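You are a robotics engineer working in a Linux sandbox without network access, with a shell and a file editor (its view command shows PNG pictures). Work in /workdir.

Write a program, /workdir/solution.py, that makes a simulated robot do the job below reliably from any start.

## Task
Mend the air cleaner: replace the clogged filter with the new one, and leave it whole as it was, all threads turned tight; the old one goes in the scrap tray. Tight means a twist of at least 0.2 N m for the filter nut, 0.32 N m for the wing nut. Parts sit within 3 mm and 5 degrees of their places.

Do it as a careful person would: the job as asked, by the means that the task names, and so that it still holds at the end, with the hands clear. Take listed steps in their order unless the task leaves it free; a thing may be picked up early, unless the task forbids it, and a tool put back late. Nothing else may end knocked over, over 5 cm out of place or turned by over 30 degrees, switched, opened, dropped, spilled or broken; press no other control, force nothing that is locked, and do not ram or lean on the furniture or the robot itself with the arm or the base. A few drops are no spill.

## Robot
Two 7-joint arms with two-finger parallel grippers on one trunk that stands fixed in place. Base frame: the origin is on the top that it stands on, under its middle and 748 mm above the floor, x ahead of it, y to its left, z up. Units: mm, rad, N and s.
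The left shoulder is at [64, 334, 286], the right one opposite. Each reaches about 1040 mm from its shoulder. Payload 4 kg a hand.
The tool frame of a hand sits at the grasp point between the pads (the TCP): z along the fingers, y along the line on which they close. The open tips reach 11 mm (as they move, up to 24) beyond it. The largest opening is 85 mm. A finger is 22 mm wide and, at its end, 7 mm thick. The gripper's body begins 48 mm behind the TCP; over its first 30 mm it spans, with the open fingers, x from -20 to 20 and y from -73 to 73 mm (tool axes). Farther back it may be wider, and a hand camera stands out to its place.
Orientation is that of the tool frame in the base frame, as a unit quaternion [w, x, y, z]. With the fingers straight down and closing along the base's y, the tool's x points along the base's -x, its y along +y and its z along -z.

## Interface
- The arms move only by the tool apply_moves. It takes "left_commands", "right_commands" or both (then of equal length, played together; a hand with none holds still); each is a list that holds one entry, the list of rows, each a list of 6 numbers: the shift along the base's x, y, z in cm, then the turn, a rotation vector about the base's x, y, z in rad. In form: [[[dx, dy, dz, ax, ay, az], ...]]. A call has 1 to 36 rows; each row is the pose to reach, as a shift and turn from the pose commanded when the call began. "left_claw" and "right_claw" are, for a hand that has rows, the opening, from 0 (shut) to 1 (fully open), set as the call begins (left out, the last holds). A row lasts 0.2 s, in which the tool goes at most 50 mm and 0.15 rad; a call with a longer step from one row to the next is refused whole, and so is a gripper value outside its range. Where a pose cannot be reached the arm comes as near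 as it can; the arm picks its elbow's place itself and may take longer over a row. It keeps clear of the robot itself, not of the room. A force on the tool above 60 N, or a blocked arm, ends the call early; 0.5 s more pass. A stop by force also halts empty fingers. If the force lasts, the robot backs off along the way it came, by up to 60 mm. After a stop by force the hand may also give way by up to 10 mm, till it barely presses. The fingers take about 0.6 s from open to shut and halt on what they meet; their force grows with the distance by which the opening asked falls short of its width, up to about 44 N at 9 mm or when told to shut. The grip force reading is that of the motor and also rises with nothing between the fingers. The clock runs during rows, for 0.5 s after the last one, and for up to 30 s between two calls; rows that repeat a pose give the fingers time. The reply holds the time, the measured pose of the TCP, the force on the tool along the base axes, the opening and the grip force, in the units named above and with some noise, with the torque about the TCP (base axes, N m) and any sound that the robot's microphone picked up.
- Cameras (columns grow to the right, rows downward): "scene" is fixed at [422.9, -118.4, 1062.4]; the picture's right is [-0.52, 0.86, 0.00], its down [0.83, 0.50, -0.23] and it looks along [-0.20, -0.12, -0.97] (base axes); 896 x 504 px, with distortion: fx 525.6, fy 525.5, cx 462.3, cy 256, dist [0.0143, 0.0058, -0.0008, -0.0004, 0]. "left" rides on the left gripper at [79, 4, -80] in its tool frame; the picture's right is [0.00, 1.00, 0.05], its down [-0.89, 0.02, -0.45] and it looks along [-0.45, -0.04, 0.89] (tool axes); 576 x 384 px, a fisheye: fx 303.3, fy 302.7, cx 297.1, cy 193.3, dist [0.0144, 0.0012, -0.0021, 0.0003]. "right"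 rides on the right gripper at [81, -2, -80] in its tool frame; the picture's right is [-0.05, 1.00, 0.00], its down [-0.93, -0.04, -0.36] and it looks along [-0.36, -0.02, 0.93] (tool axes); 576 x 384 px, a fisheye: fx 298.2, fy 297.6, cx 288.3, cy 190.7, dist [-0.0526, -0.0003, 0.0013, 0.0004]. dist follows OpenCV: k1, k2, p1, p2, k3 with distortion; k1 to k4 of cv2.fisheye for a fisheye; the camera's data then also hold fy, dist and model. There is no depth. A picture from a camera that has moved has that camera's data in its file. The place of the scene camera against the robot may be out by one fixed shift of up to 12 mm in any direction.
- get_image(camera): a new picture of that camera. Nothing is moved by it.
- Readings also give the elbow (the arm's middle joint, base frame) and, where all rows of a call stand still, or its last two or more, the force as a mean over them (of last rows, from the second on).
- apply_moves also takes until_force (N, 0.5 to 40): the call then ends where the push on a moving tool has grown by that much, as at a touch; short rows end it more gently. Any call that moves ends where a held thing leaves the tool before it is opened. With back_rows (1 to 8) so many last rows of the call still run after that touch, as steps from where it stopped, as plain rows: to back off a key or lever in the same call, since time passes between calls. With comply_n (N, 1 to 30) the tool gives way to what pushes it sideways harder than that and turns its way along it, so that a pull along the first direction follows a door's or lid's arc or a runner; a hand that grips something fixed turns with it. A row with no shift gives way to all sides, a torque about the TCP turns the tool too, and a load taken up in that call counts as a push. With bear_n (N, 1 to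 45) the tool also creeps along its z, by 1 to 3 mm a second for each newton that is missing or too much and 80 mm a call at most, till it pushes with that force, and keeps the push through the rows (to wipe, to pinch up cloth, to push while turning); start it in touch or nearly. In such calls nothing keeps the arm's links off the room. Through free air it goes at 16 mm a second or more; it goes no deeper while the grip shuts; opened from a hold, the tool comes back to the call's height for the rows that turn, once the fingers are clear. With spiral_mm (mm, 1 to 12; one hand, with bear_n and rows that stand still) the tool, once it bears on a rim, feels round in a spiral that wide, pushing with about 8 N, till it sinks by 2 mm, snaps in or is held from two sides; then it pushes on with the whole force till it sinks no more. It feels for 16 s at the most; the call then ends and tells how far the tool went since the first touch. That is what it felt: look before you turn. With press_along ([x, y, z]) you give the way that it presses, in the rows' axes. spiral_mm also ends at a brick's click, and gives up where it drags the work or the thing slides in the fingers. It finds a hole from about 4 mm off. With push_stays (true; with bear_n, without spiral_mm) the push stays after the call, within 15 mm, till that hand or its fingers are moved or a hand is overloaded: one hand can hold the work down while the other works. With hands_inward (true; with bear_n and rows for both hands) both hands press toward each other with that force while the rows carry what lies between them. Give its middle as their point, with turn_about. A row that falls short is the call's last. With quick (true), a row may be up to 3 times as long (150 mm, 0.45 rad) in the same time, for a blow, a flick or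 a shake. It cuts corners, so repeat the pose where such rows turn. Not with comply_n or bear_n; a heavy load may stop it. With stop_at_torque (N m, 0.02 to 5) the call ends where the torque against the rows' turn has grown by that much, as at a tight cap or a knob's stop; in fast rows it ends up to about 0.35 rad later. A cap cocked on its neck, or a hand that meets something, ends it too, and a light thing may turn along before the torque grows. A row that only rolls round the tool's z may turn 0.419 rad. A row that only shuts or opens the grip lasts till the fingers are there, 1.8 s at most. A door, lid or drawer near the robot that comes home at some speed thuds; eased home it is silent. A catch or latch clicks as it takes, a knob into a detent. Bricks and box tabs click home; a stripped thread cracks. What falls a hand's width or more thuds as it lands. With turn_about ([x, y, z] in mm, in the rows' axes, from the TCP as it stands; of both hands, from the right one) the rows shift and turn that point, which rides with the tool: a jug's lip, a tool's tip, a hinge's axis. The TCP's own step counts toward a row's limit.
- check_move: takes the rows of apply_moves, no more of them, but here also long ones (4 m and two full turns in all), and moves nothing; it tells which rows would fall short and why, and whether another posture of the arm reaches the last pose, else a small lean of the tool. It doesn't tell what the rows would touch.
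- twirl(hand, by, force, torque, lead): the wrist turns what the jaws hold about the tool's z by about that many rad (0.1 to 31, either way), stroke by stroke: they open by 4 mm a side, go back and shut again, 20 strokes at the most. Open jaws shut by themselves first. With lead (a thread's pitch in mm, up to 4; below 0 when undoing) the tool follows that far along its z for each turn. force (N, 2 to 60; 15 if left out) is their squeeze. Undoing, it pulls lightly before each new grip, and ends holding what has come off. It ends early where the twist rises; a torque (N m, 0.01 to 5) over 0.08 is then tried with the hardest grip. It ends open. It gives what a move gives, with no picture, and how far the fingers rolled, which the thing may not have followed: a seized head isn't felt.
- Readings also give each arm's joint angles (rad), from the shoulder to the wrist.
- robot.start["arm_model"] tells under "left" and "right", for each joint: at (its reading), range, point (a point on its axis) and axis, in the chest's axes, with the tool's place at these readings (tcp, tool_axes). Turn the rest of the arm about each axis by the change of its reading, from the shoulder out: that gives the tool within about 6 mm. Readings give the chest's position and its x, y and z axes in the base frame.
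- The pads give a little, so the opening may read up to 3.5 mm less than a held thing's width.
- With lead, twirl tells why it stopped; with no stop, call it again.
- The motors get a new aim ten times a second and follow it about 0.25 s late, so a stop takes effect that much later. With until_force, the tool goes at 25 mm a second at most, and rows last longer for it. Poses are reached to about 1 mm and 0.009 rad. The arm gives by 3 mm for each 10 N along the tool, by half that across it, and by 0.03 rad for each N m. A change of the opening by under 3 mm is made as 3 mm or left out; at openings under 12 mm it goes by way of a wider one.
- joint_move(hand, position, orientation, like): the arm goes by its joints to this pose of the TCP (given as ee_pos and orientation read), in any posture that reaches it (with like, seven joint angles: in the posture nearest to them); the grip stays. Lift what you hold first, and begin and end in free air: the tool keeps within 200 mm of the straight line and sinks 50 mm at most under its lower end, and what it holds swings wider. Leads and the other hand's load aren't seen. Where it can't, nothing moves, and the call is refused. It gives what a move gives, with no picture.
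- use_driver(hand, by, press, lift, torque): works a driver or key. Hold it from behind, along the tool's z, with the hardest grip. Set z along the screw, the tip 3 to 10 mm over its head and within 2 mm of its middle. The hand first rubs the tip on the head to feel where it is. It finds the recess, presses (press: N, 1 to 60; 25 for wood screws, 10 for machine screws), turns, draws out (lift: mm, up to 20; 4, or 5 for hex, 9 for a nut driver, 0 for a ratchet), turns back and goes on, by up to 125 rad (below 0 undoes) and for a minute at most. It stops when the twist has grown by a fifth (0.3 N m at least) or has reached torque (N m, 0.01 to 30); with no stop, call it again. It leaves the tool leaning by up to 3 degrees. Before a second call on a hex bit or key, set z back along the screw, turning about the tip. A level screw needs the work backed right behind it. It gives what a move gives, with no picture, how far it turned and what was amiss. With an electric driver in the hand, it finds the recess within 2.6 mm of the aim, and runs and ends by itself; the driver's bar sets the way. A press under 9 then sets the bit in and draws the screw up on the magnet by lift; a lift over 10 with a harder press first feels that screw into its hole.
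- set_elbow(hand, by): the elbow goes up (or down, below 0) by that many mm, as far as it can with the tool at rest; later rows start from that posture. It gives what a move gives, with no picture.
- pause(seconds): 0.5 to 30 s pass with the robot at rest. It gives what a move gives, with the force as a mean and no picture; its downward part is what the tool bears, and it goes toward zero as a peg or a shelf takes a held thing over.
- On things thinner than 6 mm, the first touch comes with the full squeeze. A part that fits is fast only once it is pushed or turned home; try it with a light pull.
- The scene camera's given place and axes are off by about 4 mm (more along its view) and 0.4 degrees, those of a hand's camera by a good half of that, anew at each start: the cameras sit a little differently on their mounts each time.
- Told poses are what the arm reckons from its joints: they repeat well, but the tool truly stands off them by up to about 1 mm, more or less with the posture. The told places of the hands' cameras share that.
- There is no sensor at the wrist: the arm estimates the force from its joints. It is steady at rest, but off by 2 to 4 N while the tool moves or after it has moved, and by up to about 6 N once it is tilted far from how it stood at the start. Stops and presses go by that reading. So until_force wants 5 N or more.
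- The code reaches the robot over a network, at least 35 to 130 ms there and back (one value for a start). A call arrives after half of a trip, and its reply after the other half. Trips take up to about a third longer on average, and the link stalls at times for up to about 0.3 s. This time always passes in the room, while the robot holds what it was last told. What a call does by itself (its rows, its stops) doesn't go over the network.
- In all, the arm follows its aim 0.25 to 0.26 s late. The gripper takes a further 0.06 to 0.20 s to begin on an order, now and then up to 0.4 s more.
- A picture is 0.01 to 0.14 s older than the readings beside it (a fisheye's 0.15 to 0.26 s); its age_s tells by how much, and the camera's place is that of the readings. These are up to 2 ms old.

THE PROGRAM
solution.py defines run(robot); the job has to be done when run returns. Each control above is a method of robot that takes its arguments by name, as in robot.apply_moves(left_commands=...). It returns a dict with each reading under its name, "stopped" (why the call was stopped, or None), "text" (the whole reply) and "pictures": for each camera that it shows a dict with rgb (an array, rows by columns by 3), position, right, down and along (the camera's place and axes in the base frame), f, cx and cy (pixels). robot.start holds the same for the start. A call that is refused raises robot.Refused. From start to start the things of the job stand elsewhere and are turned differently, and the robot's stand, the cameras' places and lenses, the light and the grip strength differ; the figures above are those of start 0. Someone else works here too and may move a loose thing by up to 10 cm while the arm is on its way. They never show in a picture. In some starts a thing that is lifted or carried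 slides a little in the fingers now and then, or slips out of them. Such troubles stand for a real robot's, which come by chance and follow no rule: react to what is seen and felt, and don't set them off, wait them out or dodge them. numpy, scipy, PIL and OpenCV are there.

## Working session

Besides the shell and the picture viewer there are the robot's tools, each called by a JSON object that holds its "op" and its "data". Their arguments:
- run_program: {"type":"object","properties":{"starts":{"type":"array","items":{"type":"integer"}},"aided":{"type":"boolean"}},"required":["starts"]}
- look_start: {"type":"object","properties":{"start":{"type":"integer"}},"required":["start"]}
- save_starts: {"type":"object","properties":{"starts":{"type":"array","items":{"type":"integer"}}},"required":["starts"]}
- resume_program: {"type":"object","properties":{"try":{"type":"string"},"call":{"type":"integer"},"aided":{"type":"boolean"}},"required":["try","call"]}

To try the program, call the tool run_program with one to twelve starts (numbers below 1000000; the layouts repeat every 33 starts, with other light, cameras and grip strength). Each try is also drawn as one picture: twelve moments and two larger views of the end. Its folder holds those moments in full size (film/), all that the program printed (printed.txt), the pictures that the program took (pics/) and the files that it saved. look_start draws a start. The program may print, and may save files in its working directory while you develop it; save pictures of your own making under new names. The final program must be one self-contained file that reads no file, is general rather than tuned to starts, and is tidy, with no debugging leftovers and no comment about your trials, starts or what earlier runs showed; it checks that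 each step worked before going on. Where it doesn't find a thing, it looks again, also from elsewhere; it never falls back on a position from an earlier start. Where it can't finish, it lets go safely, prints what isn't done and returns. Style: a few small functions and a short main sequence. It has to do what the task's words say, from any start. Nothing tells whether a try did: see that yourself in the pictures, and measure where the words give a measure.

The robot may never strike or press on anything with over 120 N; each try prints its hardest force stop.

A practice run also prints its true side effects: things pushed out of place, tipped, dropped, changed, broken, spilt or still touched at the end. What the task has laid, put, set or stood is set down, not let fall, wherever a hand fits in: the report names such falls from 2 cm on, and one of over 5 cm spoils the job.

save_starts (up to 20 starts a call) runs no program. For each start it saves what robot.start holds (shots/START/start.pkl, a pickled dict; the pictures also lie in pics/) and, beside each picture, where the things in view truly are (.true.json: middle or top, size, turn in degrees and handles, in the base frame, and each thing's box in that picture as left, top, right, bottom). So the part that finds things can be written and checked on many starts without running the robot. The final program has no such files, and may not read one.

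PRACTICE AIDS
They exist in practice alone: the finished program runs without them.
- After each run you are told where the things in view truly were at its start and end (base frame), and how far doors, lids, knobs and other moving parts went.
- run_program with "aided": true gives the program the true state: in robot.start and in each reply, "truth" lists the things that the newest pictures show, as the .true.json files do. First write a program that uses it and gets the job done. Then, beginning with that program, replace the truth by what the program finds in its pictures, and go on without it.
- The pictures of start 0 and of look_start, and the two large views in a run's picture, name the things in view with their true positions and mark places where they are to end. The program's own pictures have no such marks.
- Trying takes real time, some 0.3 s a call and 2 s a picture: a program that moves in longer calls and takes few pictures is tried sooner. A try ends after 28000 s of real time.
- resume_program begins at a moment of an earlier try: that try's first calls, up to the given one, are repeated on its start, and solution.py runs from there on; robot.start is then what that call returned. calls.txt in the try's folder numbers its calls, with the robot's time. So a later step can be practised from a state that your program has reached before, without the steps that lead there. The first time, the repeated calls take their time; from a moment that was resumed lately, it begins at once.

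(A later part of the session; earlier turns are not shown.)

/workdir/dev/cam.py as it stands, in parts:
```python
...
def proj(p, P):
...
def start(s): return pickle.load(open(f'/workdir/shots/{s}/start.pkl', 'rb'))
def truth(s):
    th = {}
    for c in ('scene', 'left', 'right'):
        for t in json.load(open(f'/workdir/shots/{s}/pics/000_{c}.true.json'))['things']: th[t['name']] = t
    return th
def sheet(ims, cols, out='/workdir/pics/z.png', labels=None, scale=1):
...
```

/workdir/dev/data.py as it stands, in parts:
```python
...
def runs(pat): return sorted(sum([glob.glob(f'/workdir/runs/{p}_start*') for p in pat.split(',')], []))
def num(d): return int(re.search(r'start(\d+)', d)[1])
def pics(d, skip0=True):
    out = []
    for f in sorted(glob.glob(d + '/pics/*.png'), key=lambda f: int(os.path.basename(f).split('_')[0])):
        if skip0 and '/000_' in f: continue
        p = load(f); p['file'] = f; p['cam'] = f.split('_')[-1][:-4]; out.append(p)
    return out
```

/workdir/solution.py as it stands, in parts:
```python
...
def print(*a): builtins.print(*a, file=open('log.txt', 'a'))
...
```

View /workdir/pics/z.png

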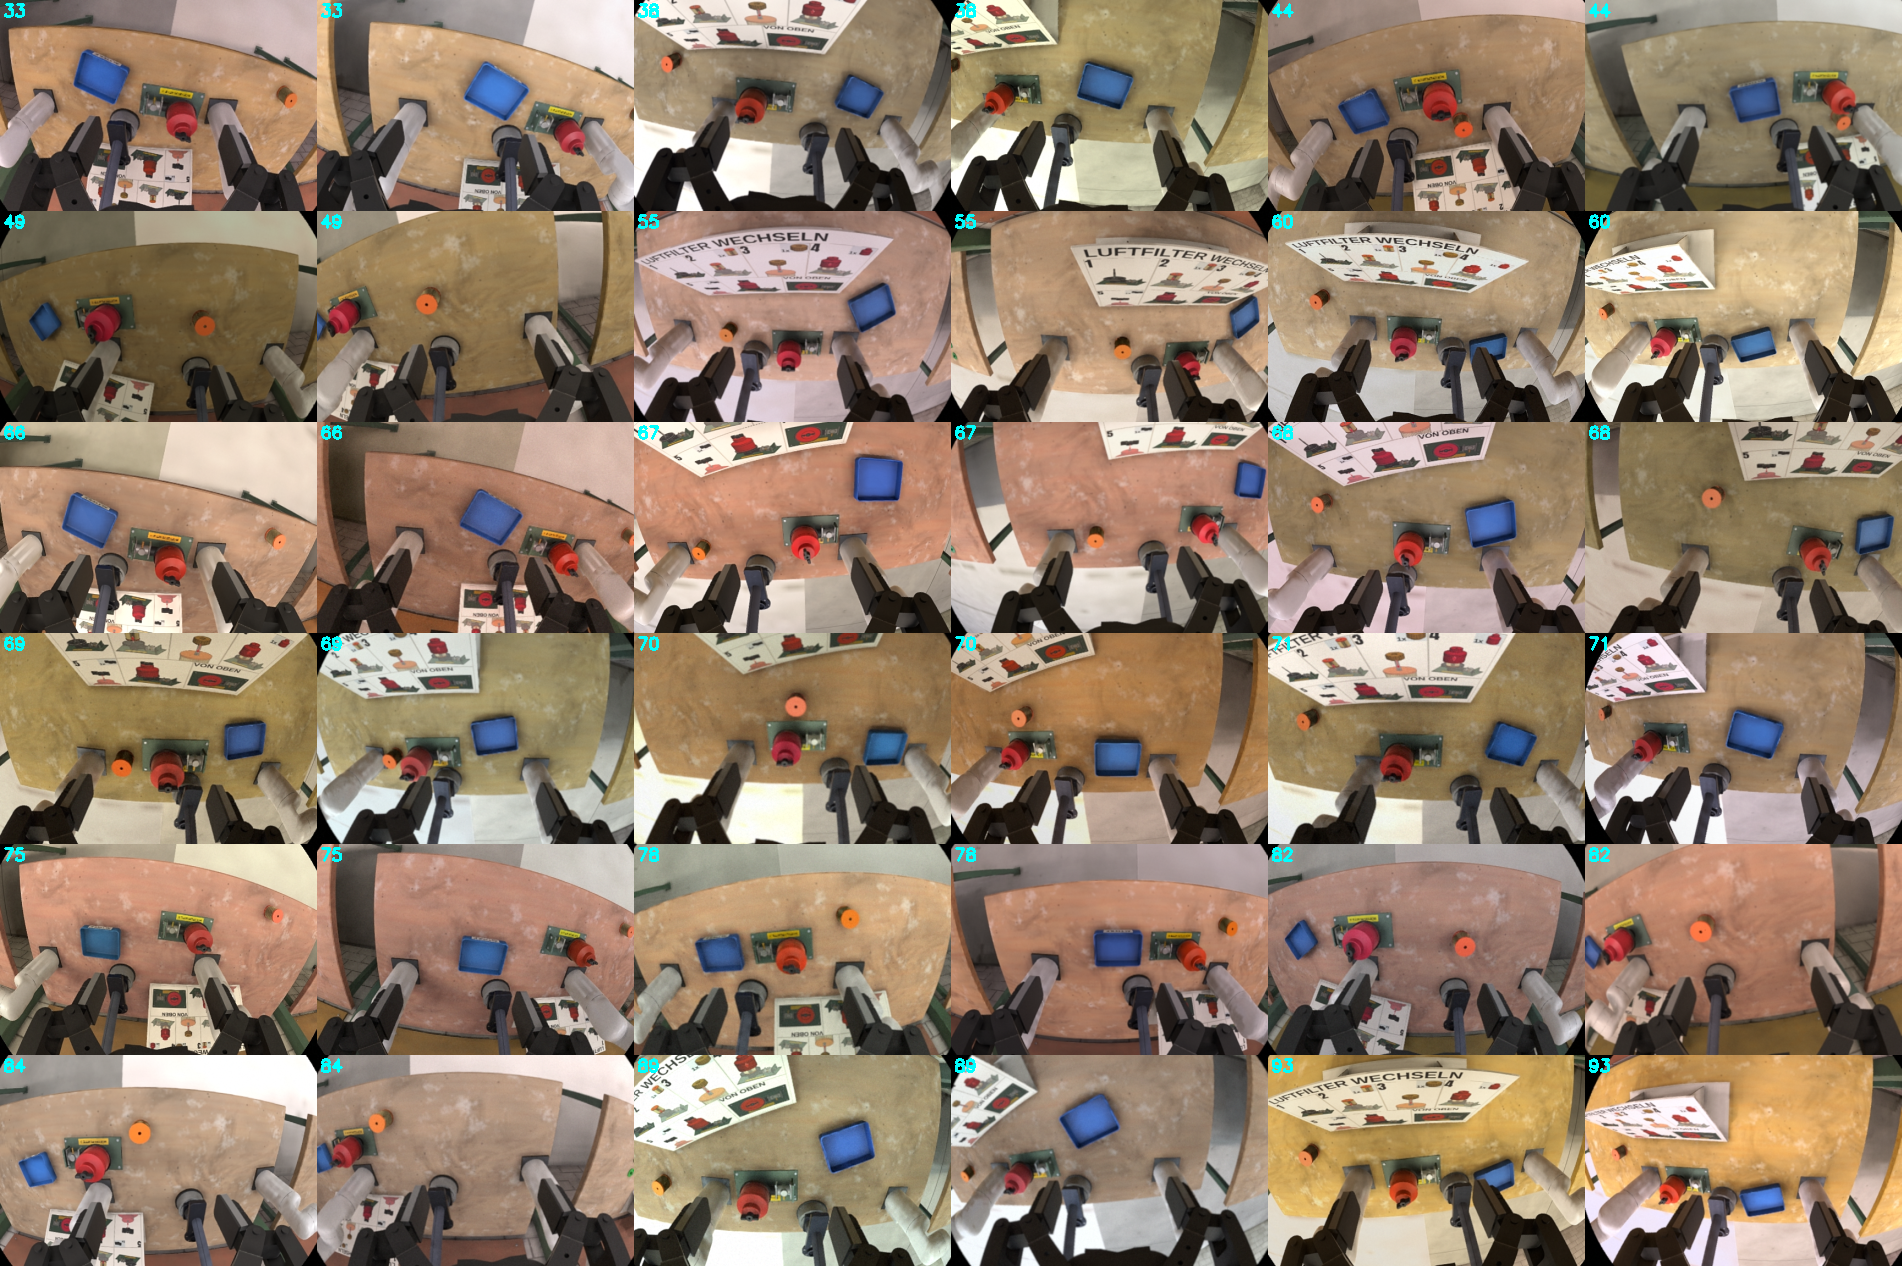

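```bash
cd /workdir; ls; ls dev runs; cat dev/cam.py dev/data.py dev/last.py; cat dev/motion1.py; echo ------; cat solution.py
```

```text
dev
pics
runs
shots
solution.py
start0
dev:
base.py
cam.py
data.py
last.py
motion1.py
t1.py
t2.py

runs:
002_start1
004_start15
005_start15
006_start15
007_start15
008_start15
009_start15
010_start15
011_start33
011_start38
011_start44
011_start49
011_start55
011_start60
012_start66
012_start67
012_start68
012_start69
012_start70
012_start71
012_start75
012_start78
012_start82
012_start84
012_start89
012_start93
import numpy as np, cv2, json, pickle
from PIL import Image
np.set_printoptions(precision=2, suppress=True, linewidth=200)
def load(path):
    p = json.load(open(path.replace('.png', '.json')))
    p = {k: (np.array(v, float) if isinstance(v, list) else v) for k, v in p.items()}
    p['rgb'] = np.array(Image.open(path).convert('RGB')); return p
def axes(p): return np.array([p['right'], p['down'], p['along']])
def K(p): return np.array([[p['f'], 0, p['cx']], [0, p['fy'], p['cy']], [0, 0, 1]])
def rays(p, uv):
    uv = np.array(uv, float).reshape(-1, 1, 2)
    n = cv2.fisheye.undistortPoints(uv, K(p), p['dist']) if p['model'] == 'fisheye' else cv2.undistortPoints(uv, K(p), p['dist'])
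    d = np.c_[n.reshape(-1, 2), np.ones(len(n))] @ axes(p)
    return d / np.linalg.norm(d, axis=1)[:, None]
def hit(p, uv, v, ax=2):
    d = rays(p, uv); return p['position'] + d * ((v - p['position'][ax]) / d[:, ax])[:, None]
def proj(p, P):
    c = (np.array(P, float) - p['position']) @ axes(p).T
    x, y, z = c[..., 0], c[..., 1], c[..., 2]; k = p['dist']
    if p['model'] == 'fisheye':
        r = np.hypot(x, y) + 1e-9; t = np.arctan2(r, z); t2 = t * t
        s = t * (1 + t2 * (k[0] + t2 * (k[1] + t2 * (k[2] + t2 * k[3])))) / r; u, v = x * s, y * s
    else:
        x, y = x / z, y / z; r2 = x * x + y * y; s = 1 + r2 * (k[0] + r2 * (k[1] + r2 * k[4]))
        u = x * s + 2 * k[2] * x * y + k[3] * (r2 + 2 * x * x); v = y * s + k[2] * (r2 + 2 * y * y) + 2 * k[3] * x * y
    return np.stack([p['f'] * u + p['cx'], p['fy'] * v + p['cy']], -1)
def start(s): return pickle.load(open(f'/workdir/shots/{s}/start.pkl', 'rb'))
def truth(s):
    th = {}
    for c in ('scene', 'left', 'right'):
        for t in json.load(open(f'/workdir/shots/{s}/pics/000_{c}.true.json'))['things']: th[t['name']] = t
    return th
def sheet(ims, cols, out='/workdir/pics/z.png', labels=None, scale=1):
    ims = [np.array(Image.open(i).convert('RGB')) if isinstance(i, str) else i for i in ims]
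    ims = [np.dstack([i] * 3) if i.ndim == 2 else i for i in ims]
    if scale != 1: ims = [cv2.resize(i, None, fx=scale, fy=scale, interpolation=cv2.INTER_CUBIC if scale > 1 else cv2.INTER_AREA) for i in ims]
    h = max(i.shape[0] for i in ims); w = max(i.shape[1] for i in ims)
    S = np.zeros((h * -(-len(ims) // cols), w * cols, 3), np.uint8)
    for k, i in enumerate(ims):
        y, x = k // cols * h, k % cols * w
        S[y:y + i.shape[0], x:x + i.shape[1]] = np.clip(i, 0, 255)
        if labels is not None: cv2.putText(S, str(labels[k]), (x + 3, y + 16), 0, 0.55, (0, 255, 255), 2)
    Image.fromarray(S).save(out)
from cam import *
import glob, re, os
def runs(pat): return sorted(sum([glob.glob(f'/workdir/runs/{p}_start*') for p in pat.split(',')], []))
def num(d): return int(re.search(r'start(\d+)', d)[1])
def pics(d, skip0=True):
    out = []
    for f in sorted(glob.glob(d + '/pics/*.png'), key=lambda f: int(os.path.basename(f).split('_')[0])):
        if skip0 and '/000_' in f: continue
        p = load(f); p['file'] = f; p['cam'] = f.split('_')[-1][:-4]; out.append(p)
    return out
from cam import *; import glob,sys
d=sorted(glob.glob('/workdir/runs/*'))[-1] if len(sys.argv)<2 else glob.glob(f'/workdir/runs/{sys.argv[1]}_*')[0]
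fs=[f for f in sorted(glob.glob(d+'/pics/*.png')) if 'scene' not in f and '/000_' not in f]
if len(sys.argv)>2: fs=eval('fs['+sys.argv[2]+']')
print(d,len(fs))
sheet(fs,3 if len(fs)<=12 else 5,labels=[f[-13:] for f in fs],scale=1 if len(fs)<=12 else 0.6)
import numpy as np
from scipy.spatial.transform import Rotation
def f(v, n=1): return ' '.join(f'{x:.{n}f}' for x in v)
def wrap(a, p=2*np.pi): return (a + p/2) % p - p/2
def attitude(yaw, lean=0.0): return Rotation.from_euler('ZYX', [yaw, lean, np.pi])
class Arm:
    def __init__(s, robot, side):
        s.robot, s.side, s.reply = robot, side, robot.start
        m = robot.start['arm_model'][side]
        s.foot = np.array(m['point'][0][:2]); s.sign = m['axis'][0][2]
        s.aim, s.aim_turn = s.pose, s.turn
    def read(s, k): return np.array(s.reply[f'{s.side}_{k}'])
    @property
    def turn(s): return Rotation.from_quat(np.roll(s.read('orientation'), -1))
    def polar(s, p):
        d = p[:2] - s.foot; return np.hypot(*d), np.arctan2(d[1], d[0])
    @property
    def pose(s):
        p = s.read('ee_pos'); yaw, lean, _ = s.turn.as_euler('ZYX')
        rough = s.polar(p)[1] + s.sign * s.read('joint angles')[6]
        return np.r_[p, rough + wrap(yaw - rough), lean]
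    def show(s, tag=''):
        r = s.reply
        extra = [l for l in r['text'].split('\n') if not l.startswith(('left_', 'right_', 'chest', 'clock')) and 'joints allow' not in l]
        print(f"{s.side[0]} {tag} t={r['clock']} p={f(s.pose[:3])} y={s.pose[3]:.2f} e={f(s.pose[:3]-s.aim[:3])} q={f(s.read('joint angles'))}", *extra)
    def rows(s, poses):
        out = []
        for p in poses:
            v = (attitude(*p[3:]) * s.aim_turn.inv()).as_rotvec()
            if abs(v[2] - (p[3] - s.aim[3])) > np.pi: v *= 1 - 2*np.pi / np.linalg.norm(v)
            out.append(np.r_[(p[:3] - s.aim[:3]) / 10, v].tolist())
        return {s.side + '_commands': [out]}
    def play(s, poses, **kw):
        for i in range(0, len(poses), 36):
            part = poses[i:i+36]
            s.reply = s.robot.apply_moves(**s.rows(part), **kw)
            s.aim, s.aim_turn = np.array(part[-1]), attitude(*part[-1][3:])
            s.show()
            if s.reply['stopped'] or 'out of reach' in s.reply['text']:
                s.aim, s.aim_turn = s.pose, s.turn; raise RuntimeError('short')
    def line(s, to, step=20, rate=0.14, **kw):
        to = np.array(to, float); d = to - s.aim
        n = int(max(np.linalg.norm(d[:3]) / step, np.linalg.norm(d[3:]) / rate)) + 1
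        s.play(np.linspace(s.aim, to, n + 1)[1:], **kw)
    def arc(s, to):
        to = np.array(to, float)
        a, b = np.r_[s.polar(s.aim), s.aim[2:]], np.r_[s.polar(to), to[2:]]
        d = b - a
        n = int(max(np.linalg.norm([d[0], d[1]*max(a[0], b[0]), d[2]]) / 40, np.linalg.norm(d[3:]) / 0.14, abs(d[1]) / 0.14)) + 1
        P = np.linspace(a, b, n + 1)[1:]
        P[:, :2] = s.foot + P[:, :1] * np.c_[np.cos(P[:, 1]), np.sin(P[:, 1])]
        s.play(P)
    def pic(s): return s.robot.get_image(camera=s.side)
------
import numpy as np
from scipy.spatial.transform import Rotation
def f(v, n=1): return ' '.join(f'{x:.{n}f}' for x in v)
def wrap(a, p=2*np.pi): return (a + p/2) % p - p/2
def attitude(yaw, lean=0.0): return Rotation.from_euler('ZYX', [yaw, lean, np.pi])
class Arm:
    def __init__(s, robot, side):
        s.robot, s.side, s.reply = robot, side, robot.start
        m = robot.start['arm_model'][side]
        s.foot = np.array(m['point'][0][:2]); s.sign = m['axis'][0][2]
        s.aim, s.aim_turn = s.pose, s.turn
    def read(s, k): return np.array(s.reply[f'{s.side}_{k}'])
    @property
    def turn(s): return Rotation.from_quat(np.roll(s.read('orientation'), -1))
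    def polar(s, p):
        d = p[:2] - s.foot; return np.hypot(*d), np.arctan2(d[1], d[0])
    @property
    def pose(s):
        p = s.read('ee_pos'); yaw, lean, _ = s.turn.as_euler('ZYX')
        rough = s.polar(p)[1] + s.sign * s.read('joint angles')[6]
        return np.r_[p, rough + wrap(yaw - rough), lean]
    def show(s, tag=''):
        r = s.reply
        extra = [l for l in r['text'].split('\n') if not l.startswith(('left_', 'right_', 'chest', 'clock')) and 'joints allow' not in l]
        print(f"{s.side[0]} {tag} t={r['clock']} p={f(s.pose[:3])} y={s.pose[3]:.2f} e={f(s.pose[:3]-s.aim[:3])} q={f(s.read('joint angles'))}", *extra)
    def rows(s, poses):
        out = []
        for p in poses:
            v = (attitude(*p[3:]) * s.aim_turn.inv()).as_rotvec()
            if abs(v[2] - (p[3] - s.aim[3])) > np.pi: v *= 1 - 2*np.pi / np.linalg.norm(v)
            out.append(np.r_[(p[:3] - s.aim[:3]) / 10, v].tolist())
        return {s.side + '_commands': [out]}
    def play(s, poses, **kw):
        for i in range(0, len(poses), 36):
            part = poses[i:i+36]
            s.reply = s.robot.apply_moves(**s.rows(part), **kw)
            s.aim, s.aim_turn = np.array(part[-1]), attitude(*part[-1][3:])
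            s.show()
            if s.reply['stopped'] or 'out of reach' in s.reply['text']:
                s.aim, s.aim_turn = s.pose, s.turn; raise RuntimeError('short')
    def line(s, to, step=20, rate=0.14, **kw):
        to = np.array(to, float); d = to - s.aim
        n = int(max(np.linalg.norm(d[:3]) / step, np.linalg.norm(d[3:]) / rate)) + 1
        s.play(np.linspace(s.aim, to, n + 1)[1:], **kw)
    def arc(s, to):
        to = np.array(to, float)
        a, b = np.r_[s.polar(s.aim), s.aim[2:]], np.r_[s.polar(to), to[2:]]
        d = b - a
        n = int(max(np.linalg.norm([d[0], d[1]*max(a[0], b[0]), d[2]]) / 40, np.linalg.norm(d[3:]) / 0.14, abs(d[1]) / 0.14)) + 1
        P = np.linspace(a, b, n + 1)[1:]
        P[:, :2] = s.foot + P[:, :1] * np.c_[np.cos(P[:, 1]), np.sin(P[:, 1])]
        s.play(P)
    def pic(s): return s.robot.get_image(camera=s.side)
import builtins, re
def print(*a): builtins.print(*a, file=open('log.txt', 'a'))
def run(robot):
    T = {t['name']: t for t in robot.start['truth']}
    arms = [Arm(robot, s) for s in ('left', 'right')]
    c = np.array(T['wing nut']['centre'])
    main = min(arms, key=lambda a: abs(a.polar(c)[0] - 470)); other = arms[1 - arms.index(main)]
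    try:
        for a in sorted(arms, key=lambda a: a.aim[1] * a.sign):
            a.arc([300, -420 * a.sign, 400, 0, 0]); a.pic()
        other.arc([300, -130 * other.sign, 400, 0, 0]); other.pic()
        other.arc([200, -700 * other.sign, 400, -1.2 * other.sign, 0])
        robot.get_image(camera='scene')
        main.arc([300, -130 * main.sign, 400, 0, 0]); main.pic()
        az = main.polar(c)[1]
        main.arc([*c[:2], 270, 0, 0]); main.pic()
        for z in (270, 200, c[2] + 14, c[2] - 18):
          res = []
          for sg in (-1, 1):
            r = robot.check_move(**main.rows([np.r_[c[:2], z, sg * k * 0.1, 0] for k in range(33)]))
            m = re.search(r'row (\d+)', r['text'])
            res += [round(sg * (int(m[1]) - 2) * 0.1, 1), r['text'].split('(')[1][:45]] if m else ['free']
          print('WIN', z, round(az, 2), res)
        main.line([*c[:2], 200, 0, 0]); main.pic()
        main.line([*c[:2], 200, 0.7 * main.sign, 0], rate=0.24); main.pic()
        main.line([*c[:2], 200, -0.7 * main.sign, 0], rate=0.24); main.pic()
    except RuntimeError as e:
        builtins.print(e)
```

```bash
cd /workdir/dev; cat base.py; python -c "
from data import *
P=pics(runs('012')[0])
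sheet([p['rgb'] for p in P if p['cam']!='scene'],3,labels=[p['file'][-13:] for p in P if p['cam']!='scene'])
"; python -c "
from cam import *
import pprint
pprint.pprint(truth(15))
s=start(15); print(s.keys()); print(s['text'][:3000])
"
```

```text
import numpy as np, time
from scipy.spatial.transform import Rotation as Rot
np.set_printoptions(precision=2, suppress=True, linewidth=200)
def wrap(a, p=2*np.pi): return (a + p/2) % p - p/2
def down(yaw):
    c, s = np.cos(yaw), np.sin(yaw)
    return np.array([[c, s, 0], [s, -c, 0], [0, 0, -1.0]])
def f(v, n=1): return ' '.join(f'{x:.{n}f}' for x in v)
class Arm:
    def __init__(s, robot, name):
        s.robot, s.name, s.r = robot, name, robot.start
        s.sign = 1 if name == 'right' else -1
        s.base = np.array([60, -330. * s.sign])
    def g(s, k): return np.array(s.r[s.name + '_' + k])
    @property
    def pos(s): return s.g('ee_pos')
    @property
    def R(s):
        q = s.g('orientation'); return Rot.from_quat([*q[1:], q[0]]).as_matrix()
    def az(s, p): return np.arctan2(p[1] - s.base[1], p[0] - s.base[0])
    @property
    def yaw(s):
        y = s.az(s.pos) + s.sign * s.g('joint angles')[6]
        return y + wrap(np.arctan2(s.R[1, 0], s.R[0, 0]) - y)
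    def show(s, tag=''):
        r = s.r
        extra = [l for l in r['text'].split('\n') if not l.startswith(('left_', 'right_', 'chest', 'clock')) and 'joints allow' not in l and 'stops so far' not in l]
        print(f"{tag} t={r['clock']} p={f(s.pos)} y={s.yaw:.2f} F={f(s.g('contact_force'))} T={f(s.g('ft_torque'),2)} w={s.g('grip_width')} gf={s.g('finger_force')}", f"q={f(s.g('joint angles'))}" if tag=='go' else '', *extra)
    def rows(s, rows, claw=None, tag='', **kw):
        a = {s.name + '_commands': [[[float(v) for v in r] for r in rows]]}
        if claw is not None: a[s.name + '_claw'] = float(claw)
        s.r = s.robot.apply_moves(**a, **kw); s.show(tag); return s.r
    def go(s, p, yaw=None, claw=None, step=40, tag='go', **kw):
        d = np.array(p, float) - s.pos
        turn = 0 if yaw is None else yaw - s.yaw
        n = int(max(1, np.ceil(np.linalg.norm(d) / step), np.ceil(abs(turn) / 0.13)))
        if n > 36:
            s.go(s.pos + d / 2, s.yaw + turn / 2, claw=claw, step=step, **kw)
            return s.go(p, yaw, step=step, **kw)
        y0, R0 = s.yaw, s.R
        rows = [[*(d * k / n / 10), *Rot.from_matrix(down(y0 + turn * k / n) @ R0.T).as_rotvec()] for k in range(1, n + 1)]
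        return s.rows(rows, claw, tag, **kw)
    def jm(s, p, yaw):
        r = np.hypot(*(np.array(p[:2]) - s.base)); h = p[2] + 309.5 - 285.8
        q4 = np.arccos(np.clip((r*r + h*h - 420.8**2 - 314.4**2) / (2*420.8*314.4), -1, 1))
        q2 = np.arctan2(r, h) - np.arctan2(314.4*np.sin(q4), 420.8 + 314.4*np.cos(q4))
        like = [s.sign*s.az(p), q2, 0, q4, 0, np.pi - q2 - q4, s.sign*(yaw - s.az(p))]
        q = Rot.from_matrix(down(yaw)).as_quat()
        s.r = s.robot.joint_move(hand=s.name, position=[float(v) for v in p], orientation=[float(q[3]), *map(float, q[:3])], like=[float(v) for v in like]); s.show('go')
    def up(s, dz, step=40, **kw):
        n = int(np.ceil(abs(dz) / step))
        return s.rows([[0, 0, dz * k / n / 10, 0, 0, 0] for k in range(1, n + 1)], tag='up', **kw)
    def roll(s, a, dz=0, rate=0.4, **kw):
        n = int(np.ceil(abs(a) / rate))
        return s.rows([[0, 0, dz * k / n / 10, 0, 0, a * k / n] for k in range(1, n + 1)], tag='roll', **kw)
    def grip(s, w, **kw): return s.rows([[0] * 6], w / 85, tag='grip', **kw)
    def pic(s, names=()):
        r = s.robot.get_image(camera=s.name)
        for t in r.get('truth', []):
            if names == 'all' or t['name'] in names: print('   ', *[v for k, v in t.items()])
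        return r
def things(r): return {t['name']: t for t in r.get('truth', [])}
{'cleaner scrap': {'name': 'cleaner scrap',
                   'size': [137.0, 115.0],
                   'top': [307.0, -319.0, 1.0],
                   'yaw': -102.0},
 'filter cover': {'box': [469, -65, 568, 35],
                  'centre': [152.0, -53.0, 90.0],
                  'foot_top_z': [44.0, 136.0],
                  'name': 'filter cover',
                  'size': [80.0, 80.0, 92.0],
                  'tilt': 0,
                  'yaw': -86.0},
 'leaflet': {'box': [421, 56, 616, 297],
             'centre': [464.0, 48.0, 139.0],
             'foot_top_z': [-3.0, 282.0],
             'name': 'leaflet',
             'size': [450.0, 207.0, 285.0],
             'tilt': 0,
             'yaw': -84.0},
 'new filter': {'box': [524, -43, 572, 14],
                'centre': [104.0, 94.0, 26.0],
                'foot_top_z': [-3.0, 56.0],
                'name': 'new filter',
                'size': [55.0, 55.0, 59.0],
                'tilt': 0,
                'yaw': 52.0},
 'scrap tray': {'box': [310, -2, 432, 101],
                'centre': [307.0, -319.0, 15.0],
                'foot_top_z': [-3.0, 33.0],
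                'name': 'scrap tray',
                'size': [143.0, 121.0, 36.0],
                'tilt': 0,
                'yaw': -102.0},
 'wing nut': {'box': [530, -36, 561, -1],
              'centre': [152.0, -53.0, 146.0],
              'foot_top_z': [136.0, 156.0],
              'name': 'wing nut',
              'size': [43.0, 18.0, 20.0],
              'tilt': 0,
              'yaw': 64.0}}
dict_keys(['stopped', 'text', 'clock', 'left_ee_pos', 'left_orientation', 'left_contact_force', 'left_ft_torque', 'left_grip_width', 'left_finger_force', 'left_joint angles', 'left_elbow', 'right_ee_pos', 'right_orientation', 'right_contact_force', 'right_ft_torque', 'right_grip_width', 'right_finger_force', 'right_joint angles', 'right_elbow', 'chest position', 'chest axes', 'pictures', 'arm_model'])
clock: 0.0
left_ee_pos: [459.4, -2.3, 368.4]
left_orientation: [0.0, 0.001, 1.0, 0.0]
left_contact_force: [0.0, 0.0, 0.0]
left_ft_torque: [-0.01, -0.01, 0.0]
left_grip_width: 85.1
left_finger_force: 0.1
left_joint angles: [0.607, 0.522, -0.171, 0.972, 0.086, 1.655, 2.395]
left_elbow: [235.0, 216.0, 651.0]
right_ee_pos: [395.1, -486.8, 384.2]
right_orientation: [0.0, 0.0, 1.0, 0.0]
right_contact_force: [0.0, 0.0, 0.0]
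right_ft_torque: [0.0, -0.01, 0.0]
right_grip_width: 85.1
right_finger_force: 0.1
right_joint angles: [0.094, 0.138, 0.639, 1.484, -0.082, 1.545, -2.601]
right_elbow: [122.1, -331.1, 701.8]
chest position: [0.0, -0.2, 285.9]
chest axes: [[1.0, -0.0001, 0.0], [0.0001, 1.0, 0.0], [0.0, 0.0, 1.0]]
```

View /workdir/pics/z.png

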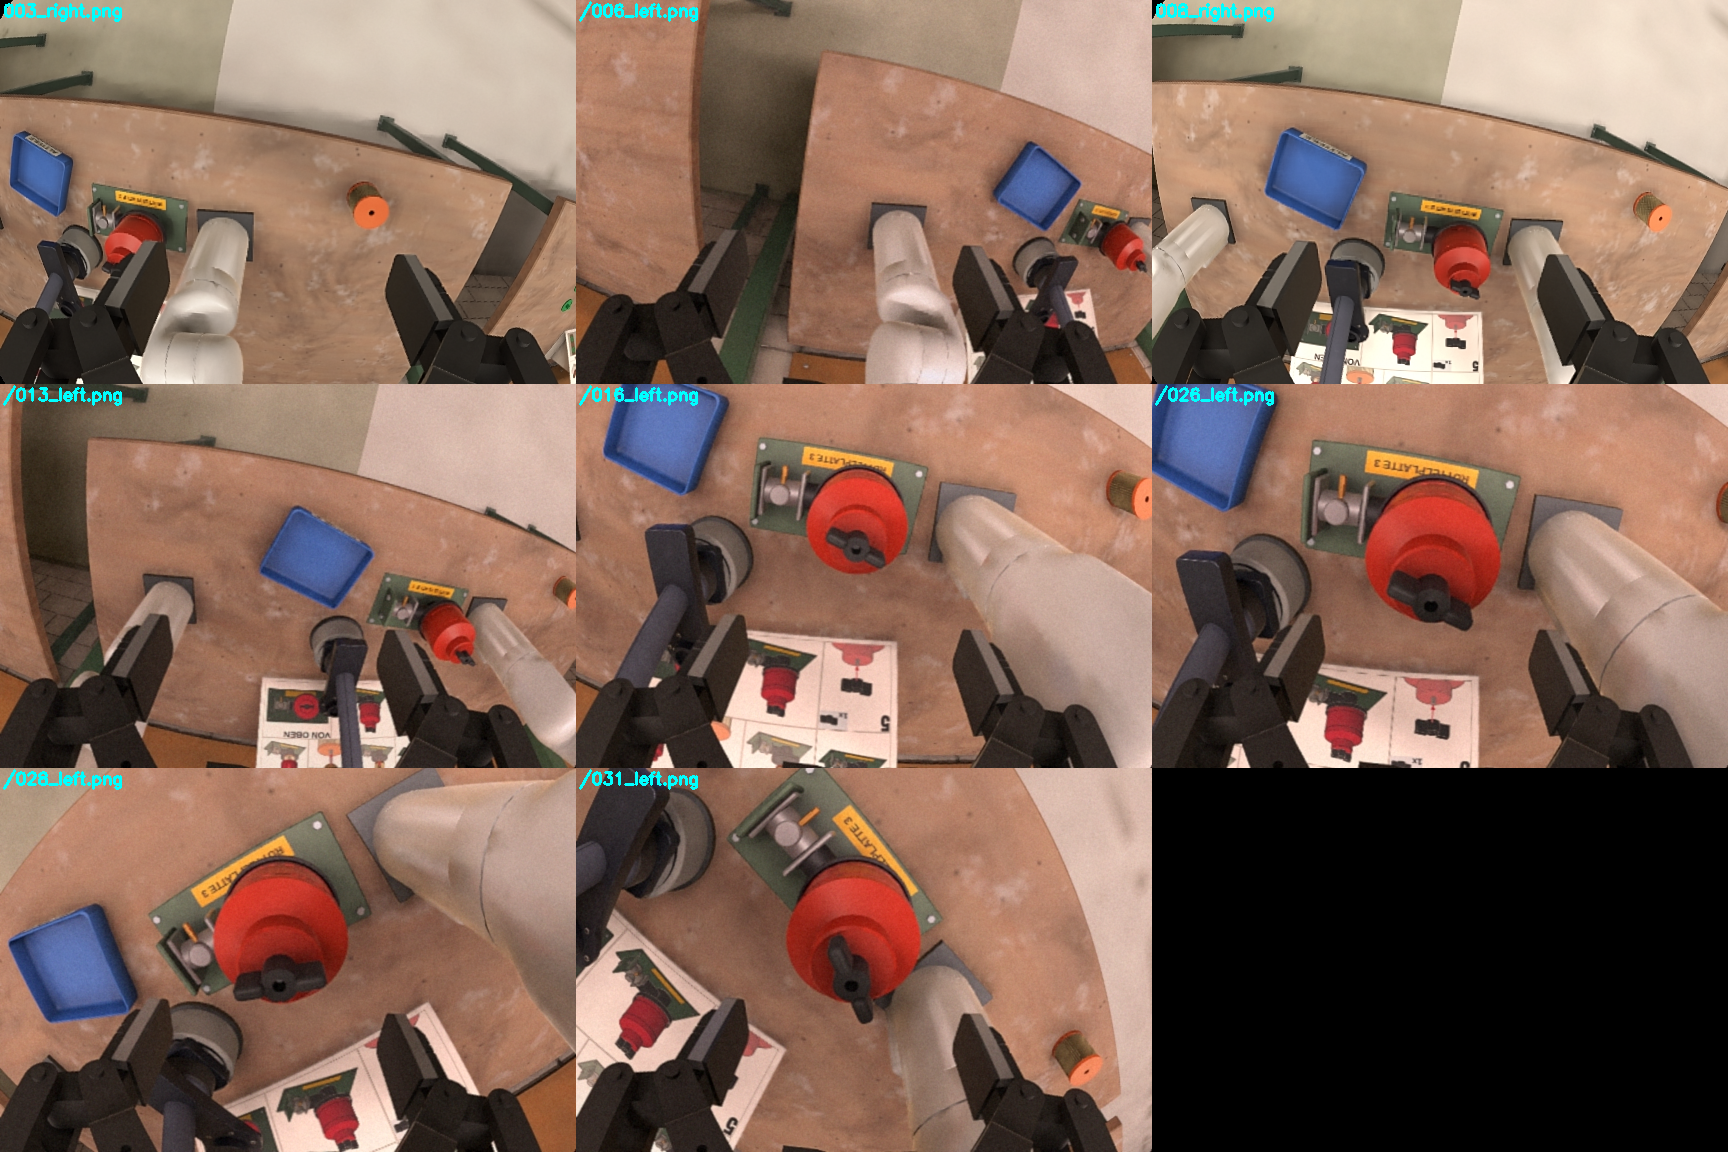

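```bash
cd /workdir/dev; cat > t3.py <<'E'
from data import *
CELL=5
X,Y=np.mgrid[650:-250:-CELL, 900:-900:-CELL]
def plan(p,img,z):
    uv=proj(p,np.dstack([X,Y,np.full(X.shape,z)])).astype(np.float32)
    return cv2.remap(img,uv[...,0],uv[...,1],cv2.INTER_LINEAR)
ims=[];lab=[]
for d in runs('011,012'):
    P=[p for p in pics(d) if p['cam']!='scene'][:4]
    M=np.array([plan(p,p['rgb'],-5) for p in P]).astype(float)
    dist=np.array([np.hypot(X-p['position'][0]+150,Y-p['position'][1]) for p in P])+1e4*(M.max(-1)<45)
    k=dist.argmin(0)
    ims.append(np.take_along_axis(M,k[None,...,None],0)[0].astype(np.uint8)); lab.append(f'{num(d)} L{num(d)%33}')
sheet(ims,4,labels=lab,scale=1.3)
E
python t3.py; python -c "
from cam import *
for s in range(33):
    t=truth(s); g=lambda n:(t[n]['centre'][:2] if n in t else None)
    print(s,g('filter cover'),g('new filter'),g('scrap tray'),g('leaflet'), t['filter cover']['size'][2] if 'filter cover' in t else '')
"
```

```text
0 [83.0, -187.0] [157.0, -571.0] None None 97.0
1 [137.0, -159.0] [97.0, 201.0] [304.0, -396.0] [476.0, -55.0] 88.0
2 [151.0, -49.0] [289.0, 252.0] [205.0, -298.0] [465.0, -35.0] 89.0
3 [113.0, 84.0] [91.0, 215.0] [199.0, -166.0] [429.0, 115.0] 101.0
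4 [133.0, 164.0] [248.0, 140.0] None [469.0, 123.0] 90.0
5 [141.0, 217.0] [252.0, 529.0] [179.0, -128.0] [397.0, 247.0] 94.0
6 [138.0, -96.0] [244.0, 138.0] [301.0, -349.0] [512.0, -82.0] 101.0
7 [139.0, 106.0] [260.0, 57.0] [242.0, -79.0] [477.0, 154.0] 91.0
8 [149.0, 120.0] [119.0, 229.0] None [442.0, -17.0] 101.0
9 [208.0, -257.0] [308.0, -555.0] None None 88.0
10 [149.0, 67.0] [258.0, 236.0] [282.0, -182.0] [454.0, 193.0] 89.0
11 [179.0, -138.0] [65.0, -205.0] None None 95.0
12 [175.0, -137.0] [271.0, -296.0] None None 88.0
13 [165.0, 140.0] [160.0, -202.0] [262.0, 389.0] None 91.0
14 [146.0, 132.0] [200.0, 264.0] [172.0, -117.0] [435.0, 158.0] 92.0
15 [152.0, -53.0] [104.0, 94.0] [307.0, -319.0] [464.0, 48.0] 92.0
16 [205.0, 305.0] [202.0, 10.0] None None 101.0
17 [121.0, 164.0] [220.0, 385.0] None [428.0, 75.0] 91.0
18 [209.0, 301.0] [281.0, 163.0] None None 98.0
19 [156.0, -65.0] [225.0, 194.0] [206.0, -307.0] [429.0, -94.0] 91.0
20 [147.0, -42.0] [133.0, 107.0] [227.0, -324.0] [481.0, -186.0] 94.0
21 [216.0, 90.0] [144.0, -246.0] [250.0, 388.0] None 89.0
22 [56.0, -129.0] [99.0, 94.0] [221.0, -405.0] [345.0, -46.0] 88.0
23 [96.0, 189.0] [78.0, 553.0] [254.0, -70.0] [371.0, 324.0] 96.0
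24 [196.0, 212.0] [227.0, 77.0] [231.0, 525.0] None 87.0
25 [119.0, 81.0] [203.0, 186.0] None [404.0, 15.0] 90.0
26 [147.0, 65.0] [124.0, 191.0] None [475.0, 134.0] 97.0
27 [72.0, 172.0] [185.0, 484.0] None [333.0, 177.0] 91.0
28 [186.0, -226.0] [261.0, -413.0] None None 90.0
29 [138.0, 44.0] [244.0, 318.0] None [467.0, 67.0] 99.0
30 [155.0, -66.0] [80.0, 150.0] None [470.0, -79.0] 92.0
31 [126.0, 166.0] [257.0, 183.0] [165.0, -73.0] [467.0, 256.0] 102.0
32 [120.0, 77.0] [223.0, 270.0] None [448.0, 10.0] 100.0
```

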